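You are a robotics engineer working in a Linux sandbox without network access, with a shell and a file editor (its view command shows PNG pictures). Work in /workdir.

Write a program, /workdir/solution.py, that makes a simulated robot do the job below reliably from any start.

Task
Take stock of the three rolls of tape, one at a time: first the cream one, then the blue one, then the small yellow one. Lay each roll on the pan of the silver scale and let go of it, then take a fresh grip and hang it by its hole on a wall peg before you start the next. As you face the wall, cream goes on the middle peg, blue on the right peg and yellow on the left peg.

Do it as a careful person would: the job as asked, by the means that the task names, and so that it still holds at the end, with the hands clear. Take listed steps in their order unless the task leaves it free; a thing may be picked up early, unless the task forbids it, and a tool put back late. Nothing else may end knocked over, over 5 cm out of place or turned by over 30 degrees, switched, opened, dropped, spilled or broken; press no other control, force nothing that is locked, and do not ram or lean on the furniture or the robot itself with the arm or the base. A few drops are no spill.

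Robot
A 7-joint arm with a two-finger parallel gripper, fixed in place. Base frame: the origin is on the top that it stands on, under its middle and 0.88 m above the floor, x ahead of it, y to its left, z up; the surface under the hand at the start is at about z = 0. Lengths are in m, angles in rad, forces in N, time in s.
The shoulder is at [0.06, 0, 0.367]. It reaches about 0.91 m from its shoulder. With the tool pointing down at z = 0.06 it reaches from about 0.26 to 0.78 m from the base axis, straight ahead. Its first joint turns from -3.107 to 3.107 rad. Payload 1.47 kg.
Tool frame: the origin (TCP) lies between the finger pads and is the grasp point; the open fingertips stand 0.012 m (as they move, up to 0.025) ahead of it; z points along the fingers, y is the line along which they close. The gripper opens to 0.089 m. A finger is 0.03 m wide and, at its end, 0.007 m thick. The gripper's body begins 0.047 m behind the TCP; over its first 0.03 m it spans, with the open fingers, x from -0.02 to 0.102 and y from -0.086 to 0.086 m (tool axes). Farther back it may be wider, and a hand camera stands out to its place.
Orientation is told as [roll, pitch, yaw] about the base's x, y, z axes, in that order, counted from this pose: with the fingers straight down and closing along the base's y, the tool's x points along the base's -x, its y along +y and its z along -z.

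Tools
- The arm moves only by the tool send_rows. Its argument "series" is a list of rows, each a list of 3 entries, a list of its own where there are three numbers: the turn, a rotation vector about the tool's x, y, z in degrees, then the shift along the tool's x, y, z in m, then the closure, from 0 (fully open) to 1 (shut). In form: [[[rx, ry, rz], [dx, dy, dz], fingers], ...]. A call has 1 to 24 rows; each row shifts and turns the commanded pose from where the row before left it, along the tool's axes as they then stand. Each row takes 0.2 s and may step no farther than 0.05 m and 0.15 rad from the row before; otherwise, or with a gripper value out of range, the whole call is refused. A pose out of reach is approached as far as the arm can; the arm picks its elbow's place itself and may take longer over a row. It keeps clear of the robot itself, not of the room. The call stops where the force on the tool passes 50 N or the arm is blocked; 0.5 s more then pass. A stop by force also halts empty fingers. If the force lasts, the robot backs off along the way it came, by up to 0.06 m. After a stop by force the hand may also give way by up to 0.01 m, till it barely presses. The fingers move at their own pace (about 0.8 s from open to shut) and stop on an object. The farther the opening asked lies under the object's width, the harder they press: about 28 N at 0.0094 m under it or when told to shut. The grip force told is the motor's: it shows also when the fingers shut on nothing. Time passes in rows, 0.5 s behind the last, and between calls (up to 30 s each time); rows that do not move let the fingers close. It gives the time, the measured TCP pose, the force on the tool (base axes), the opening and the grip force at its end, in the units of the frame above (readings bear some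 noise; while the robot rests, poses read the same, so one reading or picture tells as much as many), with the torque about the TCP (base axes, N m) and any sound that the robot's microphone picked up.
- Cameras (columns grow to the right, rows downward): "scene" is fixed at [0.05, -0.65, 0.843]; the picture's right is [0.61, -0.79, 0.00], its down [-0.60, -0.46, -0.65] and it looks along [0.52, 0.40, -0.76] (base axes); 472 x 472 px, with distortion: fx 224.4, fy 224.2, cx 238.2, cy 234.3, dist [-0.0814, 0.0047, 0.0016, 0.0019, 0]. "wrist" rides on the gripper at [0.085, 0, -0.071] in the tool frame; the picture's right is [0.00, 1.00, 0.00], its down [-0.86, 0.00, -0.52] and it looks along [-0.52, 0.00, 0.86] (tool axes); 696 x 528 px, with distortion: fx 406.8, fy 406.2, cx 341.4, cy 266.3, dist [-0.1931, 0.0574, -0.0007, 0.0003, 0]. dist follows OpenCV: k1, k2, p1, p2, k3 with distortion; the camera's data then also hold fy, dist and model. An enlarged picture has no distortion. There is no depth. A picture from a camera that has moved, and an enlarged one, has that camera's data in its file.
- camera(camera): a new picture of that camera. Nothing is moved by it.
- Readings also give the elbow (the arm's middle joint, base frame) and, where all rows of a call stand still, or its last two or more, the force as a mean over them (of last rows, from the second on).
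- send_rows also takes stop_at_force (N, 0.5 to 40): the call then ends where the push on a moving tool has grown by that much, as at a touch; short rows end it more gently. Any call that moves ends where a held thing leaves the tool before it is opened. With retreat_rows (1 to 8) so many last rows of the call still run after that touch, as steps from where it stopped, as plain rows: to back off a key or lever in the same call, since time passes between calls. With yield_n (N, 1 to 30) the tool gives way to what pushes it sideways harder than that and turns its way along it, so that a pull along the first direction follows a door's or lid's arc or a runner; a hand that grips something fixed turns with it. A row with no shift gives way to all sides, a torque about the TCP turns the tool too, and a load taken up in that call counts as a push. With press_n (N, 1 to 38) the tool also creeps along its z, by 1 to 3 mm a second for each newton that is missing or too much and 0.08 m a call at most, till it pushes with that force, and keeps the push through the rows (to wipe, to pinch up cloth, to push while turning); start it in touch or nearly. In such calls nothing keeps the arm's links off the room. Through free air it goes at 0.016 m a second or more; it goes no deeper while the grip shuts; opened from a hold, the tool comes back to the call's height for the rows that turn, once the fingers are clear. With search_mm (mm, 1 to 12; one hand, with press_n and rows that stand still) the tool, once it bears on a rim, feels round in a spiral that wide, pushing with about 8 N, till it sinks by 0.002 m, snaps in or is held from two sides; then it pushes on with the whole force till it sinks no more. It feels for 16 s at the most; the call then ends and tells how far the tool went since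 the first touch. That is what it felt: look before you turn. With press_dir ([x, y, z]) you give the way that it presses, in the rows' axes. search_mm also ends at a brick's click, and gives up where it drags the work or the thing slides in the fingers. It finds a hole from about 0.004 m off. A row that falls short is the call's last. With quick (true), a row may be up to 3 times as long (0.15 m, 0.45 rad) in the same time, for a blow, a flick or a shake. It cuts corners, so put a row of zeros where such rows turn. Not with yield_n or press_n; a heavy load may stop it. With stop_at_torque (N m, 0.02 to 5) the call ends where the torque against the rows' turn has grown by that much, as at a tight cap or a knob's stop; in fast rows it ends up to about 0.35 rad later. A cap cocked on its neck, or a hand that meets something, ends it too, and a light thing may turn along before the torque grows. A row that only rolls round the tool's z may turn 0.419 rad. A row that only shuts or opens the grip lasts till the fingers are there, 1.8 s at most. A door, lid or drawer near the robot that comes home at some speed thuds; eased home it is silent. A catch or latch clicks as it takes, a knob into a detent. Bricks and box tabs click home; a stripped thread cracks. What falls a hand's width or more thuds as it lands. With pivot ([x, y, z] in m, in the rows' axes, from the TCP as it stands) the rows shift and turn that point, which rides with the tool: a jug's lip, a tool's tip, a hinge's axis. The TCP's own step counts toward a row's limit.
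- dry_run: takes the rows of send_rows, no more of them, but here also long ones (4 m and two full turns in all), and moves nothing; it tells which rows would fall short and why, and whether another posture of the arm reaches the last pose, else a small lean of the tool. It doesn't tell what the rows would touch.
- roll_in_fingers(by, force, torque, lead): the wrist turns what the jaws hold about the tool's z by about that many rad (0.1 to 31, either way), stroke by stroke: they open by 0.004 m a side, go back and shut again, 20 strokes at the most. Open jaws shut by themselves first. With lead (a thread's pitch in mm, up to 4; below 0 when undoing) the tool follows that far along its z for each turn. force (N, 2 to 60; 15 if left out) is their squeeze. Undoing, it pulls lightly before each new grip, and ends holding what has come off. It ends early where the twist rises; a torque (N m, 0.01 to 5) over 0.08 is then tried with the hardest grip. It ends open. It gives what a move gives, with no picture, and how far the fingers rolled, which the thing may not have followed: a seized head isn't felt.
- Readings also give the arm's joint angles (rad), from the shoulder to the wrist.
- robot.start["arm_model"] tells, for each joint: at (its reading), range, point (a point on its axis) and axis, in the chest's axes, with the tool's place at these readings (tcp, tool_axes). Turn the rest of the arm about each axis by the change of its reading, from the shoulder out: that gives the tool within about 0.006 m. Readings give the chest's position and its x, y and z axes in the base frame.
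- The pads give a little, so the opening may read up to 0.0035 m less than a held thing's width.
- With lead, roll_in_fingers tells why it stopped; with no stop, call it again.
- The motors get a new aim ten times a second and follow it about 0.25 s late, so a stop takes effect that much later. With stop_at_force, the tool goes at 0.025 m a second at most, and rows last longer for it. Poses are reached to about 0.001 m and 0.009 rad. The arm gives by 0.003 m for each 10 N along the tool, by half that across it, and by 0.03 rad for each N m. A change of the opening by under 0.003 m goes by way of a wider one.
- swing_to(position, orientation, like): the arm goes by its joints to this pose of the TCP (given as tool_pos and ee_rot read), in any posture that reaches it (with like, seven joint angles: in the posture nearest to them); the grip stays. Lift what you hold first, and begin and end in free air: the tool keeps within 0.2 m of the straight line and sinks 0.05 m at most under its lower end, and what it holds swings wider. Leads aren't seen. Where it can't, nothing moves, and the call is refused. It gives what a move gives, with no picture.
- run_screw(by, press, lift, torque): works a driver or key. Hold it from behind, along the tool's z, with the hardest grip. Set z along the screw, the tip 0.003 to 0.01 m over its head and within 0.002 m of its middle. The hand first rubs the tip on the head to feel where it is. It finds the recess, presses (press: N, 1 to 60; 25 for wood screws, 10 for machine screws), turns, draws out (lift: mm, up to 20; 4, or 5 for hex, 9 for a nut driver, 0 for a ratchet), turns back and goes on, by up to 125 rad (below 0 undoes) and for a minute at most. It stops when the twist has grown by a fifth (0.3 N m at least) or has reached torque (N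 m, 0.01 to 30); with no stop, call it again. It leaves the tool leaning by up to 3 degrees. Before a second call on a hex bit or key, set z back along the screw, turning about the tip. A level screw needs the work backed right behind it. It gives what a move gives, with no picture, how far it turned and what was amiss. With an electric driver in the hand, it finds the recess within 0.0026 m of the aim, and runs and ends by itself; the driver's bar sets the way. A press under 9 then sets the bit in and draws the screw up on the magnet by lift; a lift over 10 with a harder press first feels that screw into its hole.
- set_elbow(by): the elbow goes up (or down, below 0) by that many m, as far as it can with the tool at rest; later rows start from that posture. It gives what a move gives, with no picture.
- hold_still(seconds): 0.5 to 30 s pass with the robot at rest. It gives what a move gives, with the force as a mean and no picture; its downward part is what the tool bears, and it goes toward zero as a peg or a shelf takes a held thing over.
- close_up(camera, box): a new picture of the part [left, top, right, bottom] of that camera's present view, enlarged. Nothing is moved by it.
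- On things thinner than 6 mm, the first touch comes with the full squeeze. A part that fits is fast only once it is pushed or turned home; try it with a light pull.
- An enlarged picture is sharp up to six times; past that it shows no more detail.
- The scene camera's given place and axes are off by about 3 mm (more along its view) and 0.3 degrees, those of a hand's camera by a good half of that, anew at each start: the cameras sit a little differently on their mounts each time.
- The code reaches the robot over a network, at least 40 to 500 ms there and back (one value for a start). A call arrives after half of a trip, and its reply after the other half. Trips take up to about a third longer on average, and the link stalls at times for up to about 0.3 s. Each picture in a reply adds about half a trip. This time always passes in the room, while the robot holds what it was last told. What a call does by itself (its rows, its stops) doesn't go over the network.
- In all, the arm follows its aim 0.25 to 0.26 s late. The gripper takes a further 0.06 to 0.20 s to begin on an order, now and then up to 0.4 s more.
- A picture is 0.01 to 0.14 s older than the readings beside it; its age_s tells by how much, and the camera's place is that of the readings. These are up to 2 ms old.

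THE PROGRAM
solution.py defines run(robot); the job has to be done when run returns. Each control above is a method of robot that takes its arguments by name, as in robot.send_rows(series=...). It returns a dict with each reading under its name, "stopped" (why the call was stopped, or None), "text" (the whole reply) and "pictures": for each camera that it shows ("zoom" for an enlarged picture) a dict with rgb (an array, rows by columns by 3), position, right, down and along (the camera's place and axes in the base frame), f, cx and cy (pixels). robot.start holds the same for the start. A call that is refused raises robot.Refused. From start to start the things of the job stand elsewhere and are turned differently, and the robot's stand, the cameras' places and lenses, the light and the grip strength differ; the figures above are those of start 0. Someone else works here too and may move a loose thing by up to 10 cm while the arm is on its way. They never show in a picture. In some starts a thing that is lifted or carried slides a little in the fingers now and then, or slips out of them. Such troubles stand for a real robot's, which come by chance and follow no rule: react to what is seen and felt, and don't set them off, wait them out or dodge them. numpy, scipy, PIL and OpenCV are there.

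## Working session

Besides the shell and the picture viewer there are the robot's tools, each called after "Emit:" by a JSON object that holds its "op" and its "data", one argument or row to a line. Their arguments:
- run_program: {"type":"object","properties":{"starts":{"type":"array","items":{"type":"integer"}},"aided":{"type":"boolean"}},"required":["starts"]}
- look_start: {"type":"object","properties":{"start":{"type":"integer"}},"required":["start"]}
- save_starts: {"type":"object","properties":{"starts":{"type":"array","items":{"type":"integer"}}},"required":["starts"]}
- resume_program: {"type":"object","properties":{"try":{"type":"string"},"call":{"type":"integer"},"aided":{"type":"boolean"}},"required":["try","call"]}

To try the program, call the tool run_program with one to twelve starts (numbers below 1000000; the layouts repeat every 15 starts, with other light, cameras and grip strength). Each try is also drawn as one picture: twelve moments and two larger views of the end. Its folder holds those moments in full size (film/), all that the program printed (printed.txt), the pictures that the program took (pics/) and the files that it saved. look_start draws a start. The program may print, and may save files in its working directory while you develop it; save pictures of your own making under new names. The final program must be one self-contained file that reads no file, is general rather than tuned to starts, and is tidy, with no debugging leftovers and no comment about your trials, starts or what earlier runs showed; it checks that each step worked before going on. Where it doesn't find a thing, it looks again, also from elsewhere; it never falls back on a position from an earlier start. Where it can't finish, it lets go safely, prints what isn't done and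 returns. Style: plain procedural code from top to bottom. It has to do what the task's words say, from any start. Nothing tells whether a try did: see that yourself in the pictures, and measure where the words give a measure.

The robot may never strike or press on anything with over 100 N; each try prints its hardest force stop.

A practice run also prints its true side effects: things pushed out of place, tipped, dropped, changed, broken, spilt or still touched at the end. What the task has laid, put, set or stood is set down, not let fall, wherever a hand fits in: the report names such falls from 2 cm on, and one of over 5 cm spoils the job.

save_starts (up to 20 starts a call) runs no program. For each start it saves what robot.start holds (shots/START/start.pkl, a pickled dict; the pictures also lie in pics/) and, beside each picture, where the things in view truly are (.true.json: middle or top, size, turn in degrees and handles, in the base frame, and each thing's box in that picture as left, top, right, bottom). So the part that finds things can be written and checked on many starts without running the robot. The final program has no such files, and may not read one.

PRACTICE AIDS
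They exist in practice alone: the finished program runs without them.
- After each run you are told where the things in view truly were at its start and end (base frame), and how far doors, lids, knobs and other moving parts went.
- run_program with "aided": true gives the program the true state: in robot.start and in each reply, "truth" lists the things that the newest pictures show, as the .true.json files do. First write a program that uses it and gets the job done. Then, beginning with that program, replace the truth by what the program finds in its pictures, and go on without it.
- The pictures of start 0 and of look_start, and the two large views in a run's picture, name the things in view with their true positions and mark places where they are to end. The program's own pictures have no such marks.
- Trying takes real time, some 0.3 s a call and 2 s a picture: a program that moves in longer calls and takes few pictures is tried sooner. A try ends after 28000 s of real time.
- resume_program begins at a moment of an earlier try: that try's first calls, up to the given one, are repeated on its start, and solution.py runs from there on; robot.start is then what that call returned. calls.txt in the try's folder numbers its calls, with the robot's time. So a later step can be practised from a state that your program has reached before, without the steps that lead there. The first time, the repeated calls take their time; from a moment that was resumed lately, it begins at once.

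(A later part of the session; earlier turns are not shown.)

View /tmp/a.png

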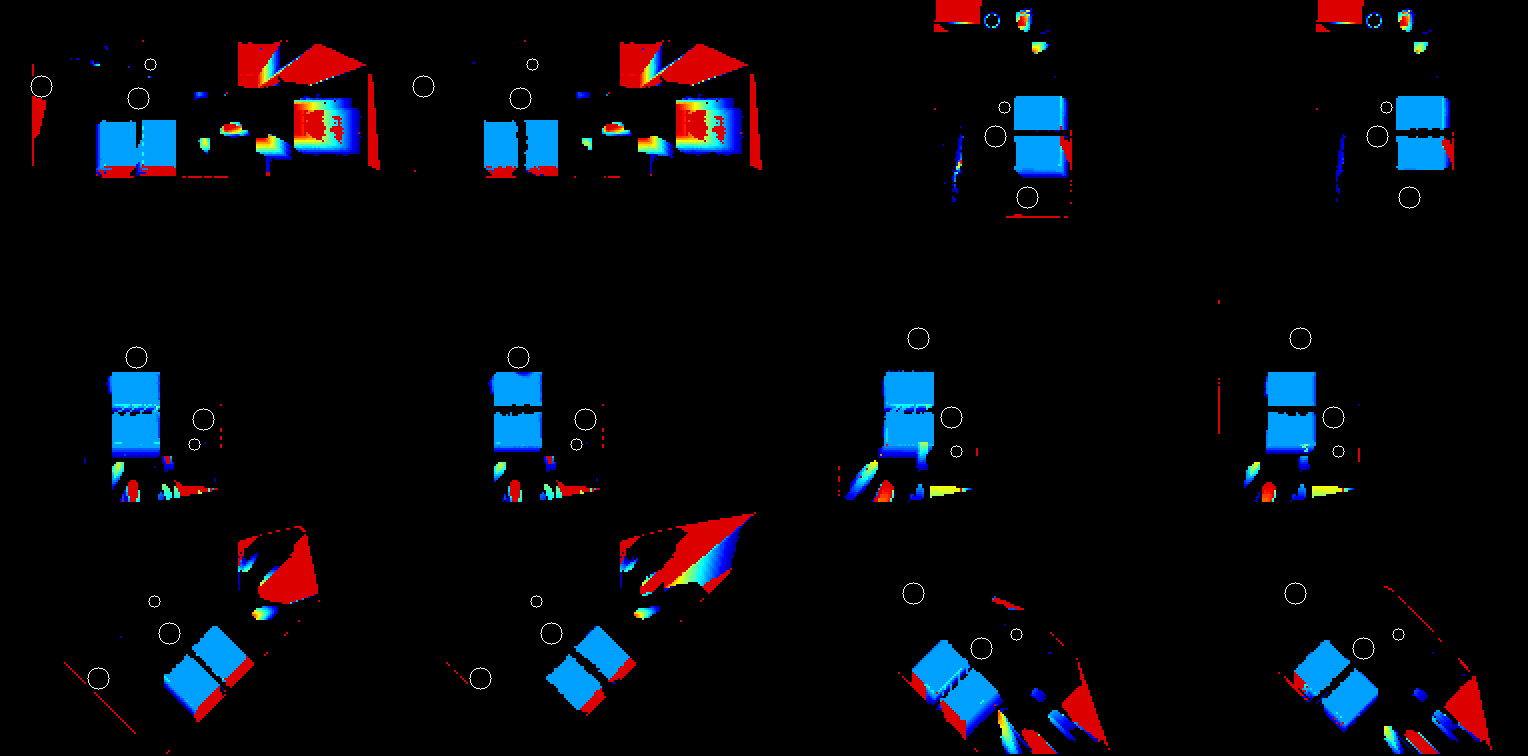

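```bash
cd /workdir; ls; ls dev runs; wc -l dev/p*.py dev/dbg.py; cat dev/p0_head.py dev/dbg.py dev/p1_core.py
```

```text
__pycache__
dev
pics
runs
shots
solution.py
start0
dev:
build.sh
dbg.py
env.py
ex1.py
ex2.py
kin0.py
log.txt
p0_head.py
p1_core.py
p2_pic.py
p3_see.py
p4_task.py
t1.py
t2.py
t3.py
t4.py
t5.py
t6.py
t7.py
u.py

runs:
002_start1
003_start2
004_start2
007_start0
007_start13
007_start25
007_start49
007_start5
007_start8
   51 dev/p0_head.py
  347 dev/p1_core.py
  152 dev/p2_pic.py
  306 dev/p3_see.py
  440 dev/p4_task.py
   17 dev/dbg.py
 1313 total
"""Weigh three rolls of tape, one at a time, and hang each on its wall peg."""
import warnings

import cv2
import numpy as np
from scipy import ndimage
from scipy.spatial.transform import Rotation

UP = np.array([0.0, 0.0, 1.0])
TOOL_DOWN = np.diag([-1.0, 1.0, -1.0])

# The rolls in the order of the job: radii of the tape, its core and the hole; pegs count from the left.
ROLLS = {
    "cream": {"outer": 0.056, "core": 0.041, "hole": 0.038, "thick": 0.025, "peg": 1},
    "blue": {"outer": 0.056, "core": 0.041, "hole": 0.038, "thick": 0.025, "peg": 2},
    "yellow": {"outer": 0.031, "core": 0.0205, "hole": 0.0175, "thick": 0.019, "peg": 0},
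}
SCALE_HALF = np.array([0.108, 0.084])
SCALE_TOP = 0.018
PAN_OFFSET = 0.018
# A peg's centre line as (out from the rail, up): a rod with a raised tip.
PEG_LINE = np.array([[0.0, 0.0], [0.090, 0.0], [0.106, 0.016]])
PEG_RADIUS = 0.003
RAIL_DEPTH = 0.010
BIN_HEIGHT = 0.10
CLUTTER_HEIGHT = 0.30

# The robot's own stand and camera mast, and the hand camera in the tool frame.
PLATE_MIDDLE = np.array([0.005, 0.043, 0.085])
PLATE_HALF = np.array([0.140, 0.178, 0.016])
MAST = np.array([-0.10, 0.165])
CAMERA_PLACE = np.array([0.085, 0.0, -0.071])
CAMERA_AXES = np.array([[0.0, 1.0, 0.0], [-0.856, 0.0, -0.517], [-0.517, 0.0, 0.856]])
WIDE_OPEN = 0.089
HOVER = 0.07

# Balls that wrap the arm when all joints read zero: link (-1 is the foot), x, y, z, radius.
ARM_BALLS = np.array([
    [-1, 0.060, 0.000, 0.140, 0.062], [-1, 0.060, 0.000, 0.210, 0.058], [0, 0.060, 0.000, 0.285, 0.058],
    [0, 0.060, -0.015, 0.367, 0.062], [1, 0.060, 0.065, 0.367, 0.060], [1, 0.060, 0.050, 0.450, 0.062],
    [1, 0.060, 0.000, 0.530, 0.055], [2, 0.080, 0.000, 0.600, 0.055], [2, 0.113, 0.010, 0.660, 0.058],
    [3, 0.113, -0.060, 0.660, 0.055], [3, 0.060, -0.050, 0.715, 0.062], [3, 0.035, 0.000, 0.790, 0.050],
    [4, 0.035, 0.000, 0.860, 0.048], [4, 0.035, -0.045, 0.930, 0.045], [4, 0.035, -0.060, 1.000, 0.045],
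    [5, 0.035, 0.010, 1.002, 0.045], [5, -0.041, 0.000, 1.002, 0.048], [5, -0.025, 0.000, 1.050, 0.052],
])

ARM = {}     # the arm's kinematic chain
NOW = {}     # the latest readings, and what the hand holds
ROOM = {}    # all that has been seen of the room
RANDOM = np.random.default_rng(0)

DBG = {"n": 0, "tag": "", "all": False, "keys": {'stopped', 'text', 't', 'tool_pos', 'ee_rot', 'wrist_force', 'moment', 'grip_width', 'grip_force', 'joint angles', 'elbow', "joints allow a turn about the tool's z of", 'chest position', 'chest axes', 'pictures', 'truth', 'arm_model'}}
def dbg_save(picture):
    import pickle
    DBG["n"] += 1
    p = dict(picture); p["jpg"] = cv2.imencode(".png", p.pop("rgb"))[1]
    pickle.dump({"pic": p, "now": dict(NOW), "tag": DBG["tag"], "room": {k: v for k, v in ROOM.items() if k not in ("clutter", "solid", "wood")}}, open("v%03d.pkl" % DBG["n"], "wb"))
    dbg(" pic", DBG["n"])
def dbg(*a):
    with open("log.txt", "a") as f:
        print(*a, file=f)
def dbg_start(st):
    import pickle
    pickle.dump({k: v for k, v in st.items() if k != 'pictures'}, open('st.pkl', 'wb'))
    dbg_save(st["pictures"]["wrist"])
def dbg_room(name):
    import pickle, gzip
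    pickle.dump((ROOM, NOW), gzip.open(name + '.pkl.gz', 'wb', 1))

# ---------------------------------------------------------------- geometry

def unit(v):
    v = np.asarray(v, float)
    return v / np.linalg.norm(v, axis=-1, keepdims=True)


def turn(axis, angle):
    return Rotation.from_rotvec(unit(axis) * angle).as_matrix()


def level(angle):
    return np.array([np.cos(angle), np.sin(angle), 0.0])


def frame_along(z):
    """Axes (as columns) whose third one is z."""
    z = unit(z)
    x = unit(np.cross(z, UP if abs(z[2]) < 0.9 else level(0.0)))
    return np.column_stack([x, np.cross(z, x), z])


def box_distance(offsets, half):
    d = np.abs(offsets) - half
    return np.linalg.norm(np.maximum(d, 0), axis=-1) + np.minimum(d.max(-1), 0)


def segment_distance(points, a, b):
    along = np.clip((points - a) @ (b - a) / ((b - a) @ (b - a)), 0, 1)
    return np.linalg.norm(points - a - along[..., None] * (b - a), axis=-1)


def roll_distance(points, name, centre, axis):
    size = ROLLS[name]
    along = (points - centre) @ axis
    radial = np.sqrt(np.maximum(((points - centre) ** 2).sum(-1) - along ** 2, 0))
    offsets = np.stack([radial - (size["outer"] + size["hole"]) / 2, along], -1)
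    return box_distance(offsets, np.array([size["outer"] - size["hole"], size["thick"]]) / 2)


def circle(centre, axis, radius, count):
    angles = np.arange(count) * 2 * np.pi / count
    return centre + radius * np.column_stack([np.cos(angles), np.sin(angles)]) @ frame_along(axis)[:, :2].T


def at_wall(right, out, height):
    """The point so far to the right (facing the wall), out from the wall and above the bench."""
    return right * ROOM["right"] + (out + ROOM["wall"]) * ROOM["out"] + height * UP


def peg_points(foot):
    return foot + PEG_LINE @ np.array([ROOM["out"], UP])


# ---------------------------------------------------------------- the arm's kinematics

def load_arm(start):
    model = start["arm_model"]
    chest, origin = np.array(start["chest axes"]).T, np.array(start["chest position"])
    axes = unit(np.array(model["axis"]) @ chest.T)
    cross = np.array([np.cross(np.eye(3), axis) for axis in axes])
    ARM.update(at=np.array(model["at"]), limits=np.array(model["range"]).T, axes=axes, cross=cross,
               points=np.array(model["point"]) @ chest.T + origin, tcp=chest @ model["tcp"] + origin,
               tool=chest @ np.array(model["tool_axes"]).T)
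    turns, shifts = link_poses(np.zeros(7))
    links = ARM_BALLS[:, 0].astype(int)
    ARM["balls"] = np.einsum("kji,kj->ki", turns[0, links], ARM_BALLS[:, 1:4] - shifts[0, links])


def link_poses(joints):
    """Turn and shift of the seven links, and last of the foot, for each row of joint angles."""
    change = np.atleast_2d(joints) - ARM["at"]
    turns, shifts = np.tile(np.eye(3), (len(change), 8, 1, 1)), np.zeros((len(change), 8, 3))
    for i, (cross, point) in enumerate(zip(ARM["cross"], ARM["points"])):
        angle = change[:, i, None, None]
        turns[:, i] = turns[:, i - 1] @ (np.eye(3) + np.sin(angle) * cross + (1 - np.cos(angle)) * (cross @ cross))
        shifts[:, i] = (turns[:, i - 1] - turns[:, i]) @ point + shifts[:, i - 1]
    return turns, shifts


def tool_poses(joints):
    turns, shifts = link_poses(joints)
    return turns[:, 6] @ ARM["tcp"] + shifts[:, 6], turns[:, 6] @ ARM["tool"]


def solve_joints(places, axes, seeds, rounds=40):
    """Joint angles near the seeds for these tool poses, and which of them were reached."""
    joints = np.array(np.atleast_2d(seeds), float)
    places, axes = np.broadcast_to(places, (len(joints), 3)), np.broadcast_to(axes, (len(joints), 3, 3))
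    todo = np.arange(len(joints))
    for _ in range(rounds):
        turns, shifts = link_poses(joints[todo])
        tcp = turns[:, 6] @ ARM["tcp"] + shifts[:, 6]
        twist = Rotation.from_matrix(axes[todo] @ (turns[:, 6] @ ARM["tool"]).transpose(0, 2, 1)).as_rotvec()
        error = np.hstack([places[todo] - tcp, 0.3 * twist])
        spins = np.einsum("nkij,kj->nki", turns[:, :7], ARM["axes"])
        pivots = np.einsum("nkij,kj->nki", turns[:, :7], ARM["points"]) + shifts[:, :7]
        rates = np.concatenate([np.cross(spins, tcp[:, None] - pivots), 0.3 * spins], 2)
        step = (rates @ np.linalg.solve(rates.transpose(0, 2, 1) @ rates + 4e-4 * np.eye(6), error[..., None]))[..., 0]
        step /= np.maximum(1, np.abs(step).max(1, keepdims=True) / 0.4)
        joints[todo] = np.clip(joints[todo] + step, ARM["limits"][0] + 0.08, ARM["limits"][1] - 0.08)
        todo = todo[np.linalg.norm(error, axis=1) > 2e-4]
        if not len(todo):
            break
    return joints, ~np.isin(np.arange(len(joints)), todo)


def elbow_up_seeds(places, axes):
    """Rough, slightly scattered elbow-up postures for these tool poses."""
    wrist = places - 0.25 * axes[:, :, 2] - ARM["points"][1]
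    reach = np.clip(np.linalg.norm(wrist, axis=1), 0.18, 0.62)
    bend = np.arccos((reach ** 2 - 0.298 ** 2 - 0.351 ** 2) / (2 * 0.298 * 0.351))
    seeds = RANDOM.normal(0, [0.3, 0.1, 0.5, 0.05, 1.0, 0.1, 0], (len(places), 7))
    seeds[:, 0] += np.arctan2(wrist[:, 1], wrist[:, 0])
    seeds[:, 1] += np.arctan2(np.hypot(wrist[:, 0], wrist[:, 1]), wrist[:, 2]) - 0.55 * bend - 0.18
    seeds[:, 3] += bend + 0.4
    seeds[:, 5] += np.pi - np.arccos(np.clip(-axes[:, 2, 2], -1, 1)) - seeds[:, 1] - seeds[:, 3]
    rest = tool_poses(seeds)[1].transpose(0, 2, 1) @ axes
    seeds[:, 6] = np.arctan2(rest[:, 1, 0] - rest[:, 0, 1], rest[:, 0, 0] + rest[:, 1, 1])
    return seeds


# ---------------------------------------------------------------- clearances

def fingertip(opening):
    """How far the fingertips stand ahead of the TCP; they swing on links."""
    return np.sqrt(0.055 ** 2 - (opening / 2 - 0.009) ** 2) - 0.030


def grip_width(name):
    """A small roll is gripped across; a large one by its wall, with a flat pad bridging the hollow side."""
    size = ROLLS[name]
    if 2 * size["outer"] < WIDE_OPEN - 0.015:
        return 2 * size["outer"]
    return size["outer"] - np.sqrt(size["hole"] ** 2 - 0.015 ** 2)


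def hand_balls(opening, held=None):
    """Balls (x, y, z, radius) in the tool frame: the hand's body, and the pads with what they hold."""
    gap, tip = opening / 2, fingertip(opening)
    body = [(0, 0, -0.165, 0.043), (0, -0.045, -0.165, 0.014), (0.087, 0, -0.076, 0.022), (0.060, 0, -0.105, 0.015)]
    pads = []
    for side in (-1, 1):
        pads += [(x, side * (gap + 0.0035), tip - z, 0.005) for x in (-0.011, 0, 0.011) for z in (0.004, 0.017, 0.030)]
        body += [(x, side * (gap + 0.011), tip - 0.044, 0.011) for x in (-0.008, 0.008)]
        body += [(0, side * (gap + 0.026), tip - 0.061, 0.015), (0, side * (0.041 + 0.72 * gap), tip - 0.081, 0.014),
                 (0, side * 0.034, -0.066, 0.022), (0, side * 0.012, -0.066, 0.022), (0, side * 0.026, -0.095, 0.031),
                 (0, side * 0.020, -0.128, 0.038), (-0.045, side * 0.012, -0.090, 0.018),
                 (-0.045, side * 0.012, -0.115, 0.018)]
    if held:
        name, centre, axis = held
        size = ROLLS[name]
        radius = size["thick"] / 2
        pads += [(*point, radius) for point in circle(centre, axis, size["outer"] - radius + 0.002, 16)]
    return np.array(body), np.array(pads)


def robot_balls(joints, opening, held=None):
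    """Centres of the balls of arm, hand body and pads for each posture; their radii; where the pads begin."""
    turns, shifts = link_poses(joints)
    links = ARM_BALLS[:, 0].astype(int)
    arm = np.einsum("nkij,kj->nki", turns[:, links], ARM["balls"]) + shifts[:, links]
    body, pads = hand_balls(opening, held)
    hand = np.vstack([body, pads])
    tips = (hand[:, :3] @ ARM["tool"].T + ARM["tcp"]) @ turns[:, 6].transpose(0, 2, 1) + shifts[:, 6, None]
    return np.concatenate([arm, tips], 1), np.r_[ARM_BALLS[:, 4], hand[:, 3]], len(ARM_BALLS) + len(body)


def obstacle_distances(points):
    """Distance of the points from each known obstacle, by its name."""
    found = {"bench": points[..., 2], "low things": points[..., 2] - 0.035, "plate": box_distance(points - PLATE_MIDDLE, PLATE_HALF),
             "mast": np.linalg.norm(points[..., :2] - MAST, axis=-1) - 0.04,
             "mast head": np.linalg.norm(points - [*MAST, 1.1], axis=-1) - 0.15}
    if "wall" in ROOM:
        out = points @ ROOM["out"] - ROOM["wall"]
        found["wall"] = out - RAIL_DEPTH
        if "pegs" not in ROOM:
            found["peg room"] = np.maximum(out - 0.12, points[..., 2] - 0.5)
    else:
        found["wall"] = 0.50 - np.linalg.norm(points[..., :2], axis=-1)
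    for i, foot in enumerate(ROOM.get("pegs", [])):
        root, bend, tip = peg_points(foot)
        found["peg", i] = np.minimum(segment_distance(points, root, bend), segment_distance(points, bend, tip)) - PEG_RADIUS
    for name, (centre, axis) in ROOM["rolls"].items():
        found[name] = roll_distance(points, name, centre, axis)
    if "scale" in ROOM:
        middle, axes = ROOM["scale"]
        found["scale"] = box_distance((points - middle) @ axes + SCALE_TOP * UP, np.r_[SCALE_HALF, SCALE_TOP])
    if "clutter" in ROOM:
        corner, cell, grid = ROOM["clutter"]
        cells = np.moveaxis((points - corner) / cell, -1, 0)
        above = np.maximum(cells[2] - grid.shape[2], 0) * cell
        found["clutter"] = np.hypot(ndimage.map_coordinates(grid, cells, order=1, mode="nearest"), above)
    else:
        found["clutter"] = points[..., 2] - CLUTTER_HEIGHT
    return found


def clearance(joints, opening, held=None, touching=()):
    """Least free room round the robot in each posture; pads and load may be close to what they are touching."""
    joints = np.atleast_2d(joints)
    if len(joints) > 1500:
        return np.concatenate([clearance(part, opening, held, touching) for part in np.array_split(joints, 2)])
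    centres, radii, first_pad = robot_balls(joints, opening, held)
    first_hand, first_free = len(ARM_BALLS), 6
    padded = radii + 0.012 * (np.arange(len(radii)) < first_hand)
    least = np.full(len(joints), np.inf)
    for name, distance in obstacle_distances(centres[:, first_free:]).items():
        room = distance - padded[first_free:]
        if name in touching:
            room = room[:, :(first_hand if name in (*ROLLS, "low things") else first_pad) - first_free]
        least = np.minimum(least, room.min(1))
    for near, far in ((slice(0, 8), slice(13, None)), (slice(8, 14), slice(first_hand, None))):
        apart = np.linalg.norm(centres[:, near, None] - centres[:, None, far], axis=-1) - radii[near, None] - radii[far]
        least = np.minimum(least, apart.min((1, 2)) + 0.005)
    return least


# ---------------------------------------------------------------- moving

def note(reply):
    NOW.update(place=np.array(reply["tool_pos"]), joints=np.array(reply["joint angles"]), opening=reply["grip_width"],
               axes=Rotation.from_euler("xyz", reply["ee_rot"]).as_matrix() @ TOOL_DOWN,
               force=np.array(reply["wrist_force"]), stopped=reply["stopped"])
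    dbg("  t", reply["t"], reply["tool_pos"], reply["grip_width"], reply["wrist_force"], reply["stopped"] or "", [k for k in reply if k not in DBG["keys"]] or "") if reply["stopped"] or DBG["all"] or set(reply) - DBG["keys"] else None  # DBG
    return not reply["stopped"]


def postures(places, axes, tries=3):
    """Postures for the tool poses: their joint angles, and the index of the pose that each one reaches."""
    index = np.tile(np.arange(len(places)), tries + 1)
    seeds = elbow_up_seeds(places[index], axes[index])
    seeds[:len(places), :6] = NOW["joints"][:6]
    joints, reached = solve_joints(places[index], axes[index], seeds)
    return joints[reached], index[reached]


def distance_to_go(joints):
    return 0.5 * np.linalg.norm((joints - NOW["joints"]) * [1, 1, 1, 1, 0.6, 0.6, 0.35], axis=1)


def awkwardness(joints):
    """A cost for postures that are twisted, stretched or near a joint's end."""
    slack = np.minimum(joints - ARM["limits"][0], ARM["limits"][1] - joints)
    return (0.35 * joints[:, 2] ** 2 + 0.1 * joints[:, 4] ** 2
            + 4 * np.maximum(0.35 - slack, 0).sum(1) + 2 * np.maximum(0.9 - joints[:, 3], 0))


def ways_clear(starts, ends, needed):
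    """Which straight joint moves keep the room that needed(postures) asks for."""
    starts, ends = np.broadcast_arrays(np.atleast_2d(starts), np.atleast_2d(ends))
    clear = np.ones(len(starts), bool)
    fine = int(np.abs((ends - starts) * [1, 1, 1, 1, 0.6, 0.6, 0.3]).max(initial=0) / 0.025) + 3
    for count in (5, fine):
        if clear.any():
            steps = np.linspace(starts[clear], ends[clear], count, axis=1).reshape(-1, 7)
            fits = clearance(steps, NOW["opening"], NOW["held"]) >= needed(steps)
            clear[clear] = fits.reshape(-1, count).all(1)
    return clear


def plan_way(goal, margin=0.035):
    """Waypoints in joint space from the present posture to the goal, or None."""
    start = NOW["joints"]
    ends = np.array([start, goal])
    end_places, end_room = tool_poses(ends)[0], clearance(ends, NOW["opening"], NOW["held"]) - 0.004

    def needed(joints):
        away = np.linalg.norm(tool_poses(joints)[0][:, None] - end_places, axis=-1)
        return np.minimum(margin, (end_room + 0.25 * np.maximum(away - 0.04, 0)).min(1))

    if ways_clear(start, goal, needed)[0]:
        return [goal]
    for spread in (0.15, 0.3, 0.5, 0.8):
        vias = start + RANDOM.uniform(0.1, 0.9, (250, 1)) * (goal - start) + RANDOM.normal(0, spread, (250, 7))
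        vias = np.clip(vias, ARM["limits"][0] + 0.1, ARM["limits"][1] - 0.1)
        vias = vias[clearance(vias, NOW["opening"], NOW["held"]) > margin]
        vias = vias[np.argsort(np.linalg.norm(vias - start, axis=1) + np.linalg.norm(vias - goal, axis=1))][:60]
        from_start, to_goal = ways_clear(start, vias, needed), ways_clear(vias, goal, needed)
        if (from_start & to_goal).any():
            return [vias[from_start & to_goal][0], goal]
        pairs = np.array([(a, b) for a in vias[from_start][:6] for b in vias[to_goal][:6]]).reshape(-1, 2, 7)
        linked = pairs[ways_clear(pairs[:, 0], pairs[:, 1], needed)]
        if len(linked) and spread > 0.2:
            return [*linked[0], goal]
    return None


def swing(robot, joints, pose=None):
    place, axes = pose or [part[0] for part in tool_poses(joints)]
    with warnings.catch_warnings():
        warnings.simplefilter("ignore")
        angles = Rotation.from_matrix(axes @ TOOL_DOWN).as_euler("xyz")
    try:
        return note(robot.swing_to(position=place.tolist(), orientation=angles.tolist(), like=joints.tolist()))
    except robot.Refused as why:
        dbg("refused", why, np.round(joints, 2).tolist())  # DBG
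        return False


def load_lost():
    return bool(NOW["held"]) and NOW["opening"] < grip_width(NOW["held"][0]) - 0.008


def travel(robot, goal):
    """Go to a posture on a clear way, in short legs, and plan anew wherever the arm leaves the plan."""
    for _ in range(3):
        way = None if load_lost() else plan_way(goal)
        if way is None:
            dbg("no way")  # DBG
            return False
        legs = []
        for last, corner in zip([NOW["joints"]] + way, way):
            count = int(np.abs((corner - last) * [1, 1, 1, 1, 0.7, 0.7, 0.4]).max() / 0.6) + 1
            legs += list(np.linspace(last, corner, count + 1)[1:])
        for joints in legs:
            if not swing(robot, joints) or load_lost():
                return False
            if joints is not legs[-1] and np.abs(NOW["joints"] - joints).max() > 0.25:
                dbg("off plan", joints.round(2), NOW["joints"])  # DBG
                break
        else:
            return True
    return False


def straight_rows(place, axes, step):
    """Rows of send_rows for a straight move from the present pose."""
    shift = place - NOW["place"]
    twist = Rotation.from_matrix(NOW["axes"].T @ axes).as_rotvec()
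    count = min(24, int(max(np.linalg.norm(shift) / step, np.linalg.norm(twist) / 0.08)) + 1)
    stands = [NOW["axes"] @ Rotation.from_rotvec(twist * i / count).as_matrix() for i in range(count)]
    return [[np.degrees(twist / count).tolist(), (shift / count @ stand).tolist(), NOW["closure"]] for stand in stands]


def move_straight(robot, place, axes=None, step=0.015, guard=None):
    """Move the tool in a straight line; with a guard (N) a touch ends the move. True if it arrived."""
    rows = straight_rows(place, NOW["axes"] if axes is None else axes, step)
    options = {"stop_at_force": guard} if guard else {}
    return note(robot.send_rows(series=rows, **options)) and np.linalg.norm(NOW["place"] - place) < 0.004


def set_fingers(robot, opening):
    NOW["closure"] = float(np.clip(1 - opening / WIDE_OPEN, 0, 1))
    note(robot.send_rows(series=[[[0, 0, 0], [0, 0, 0], NOW["closure"]]]))
```

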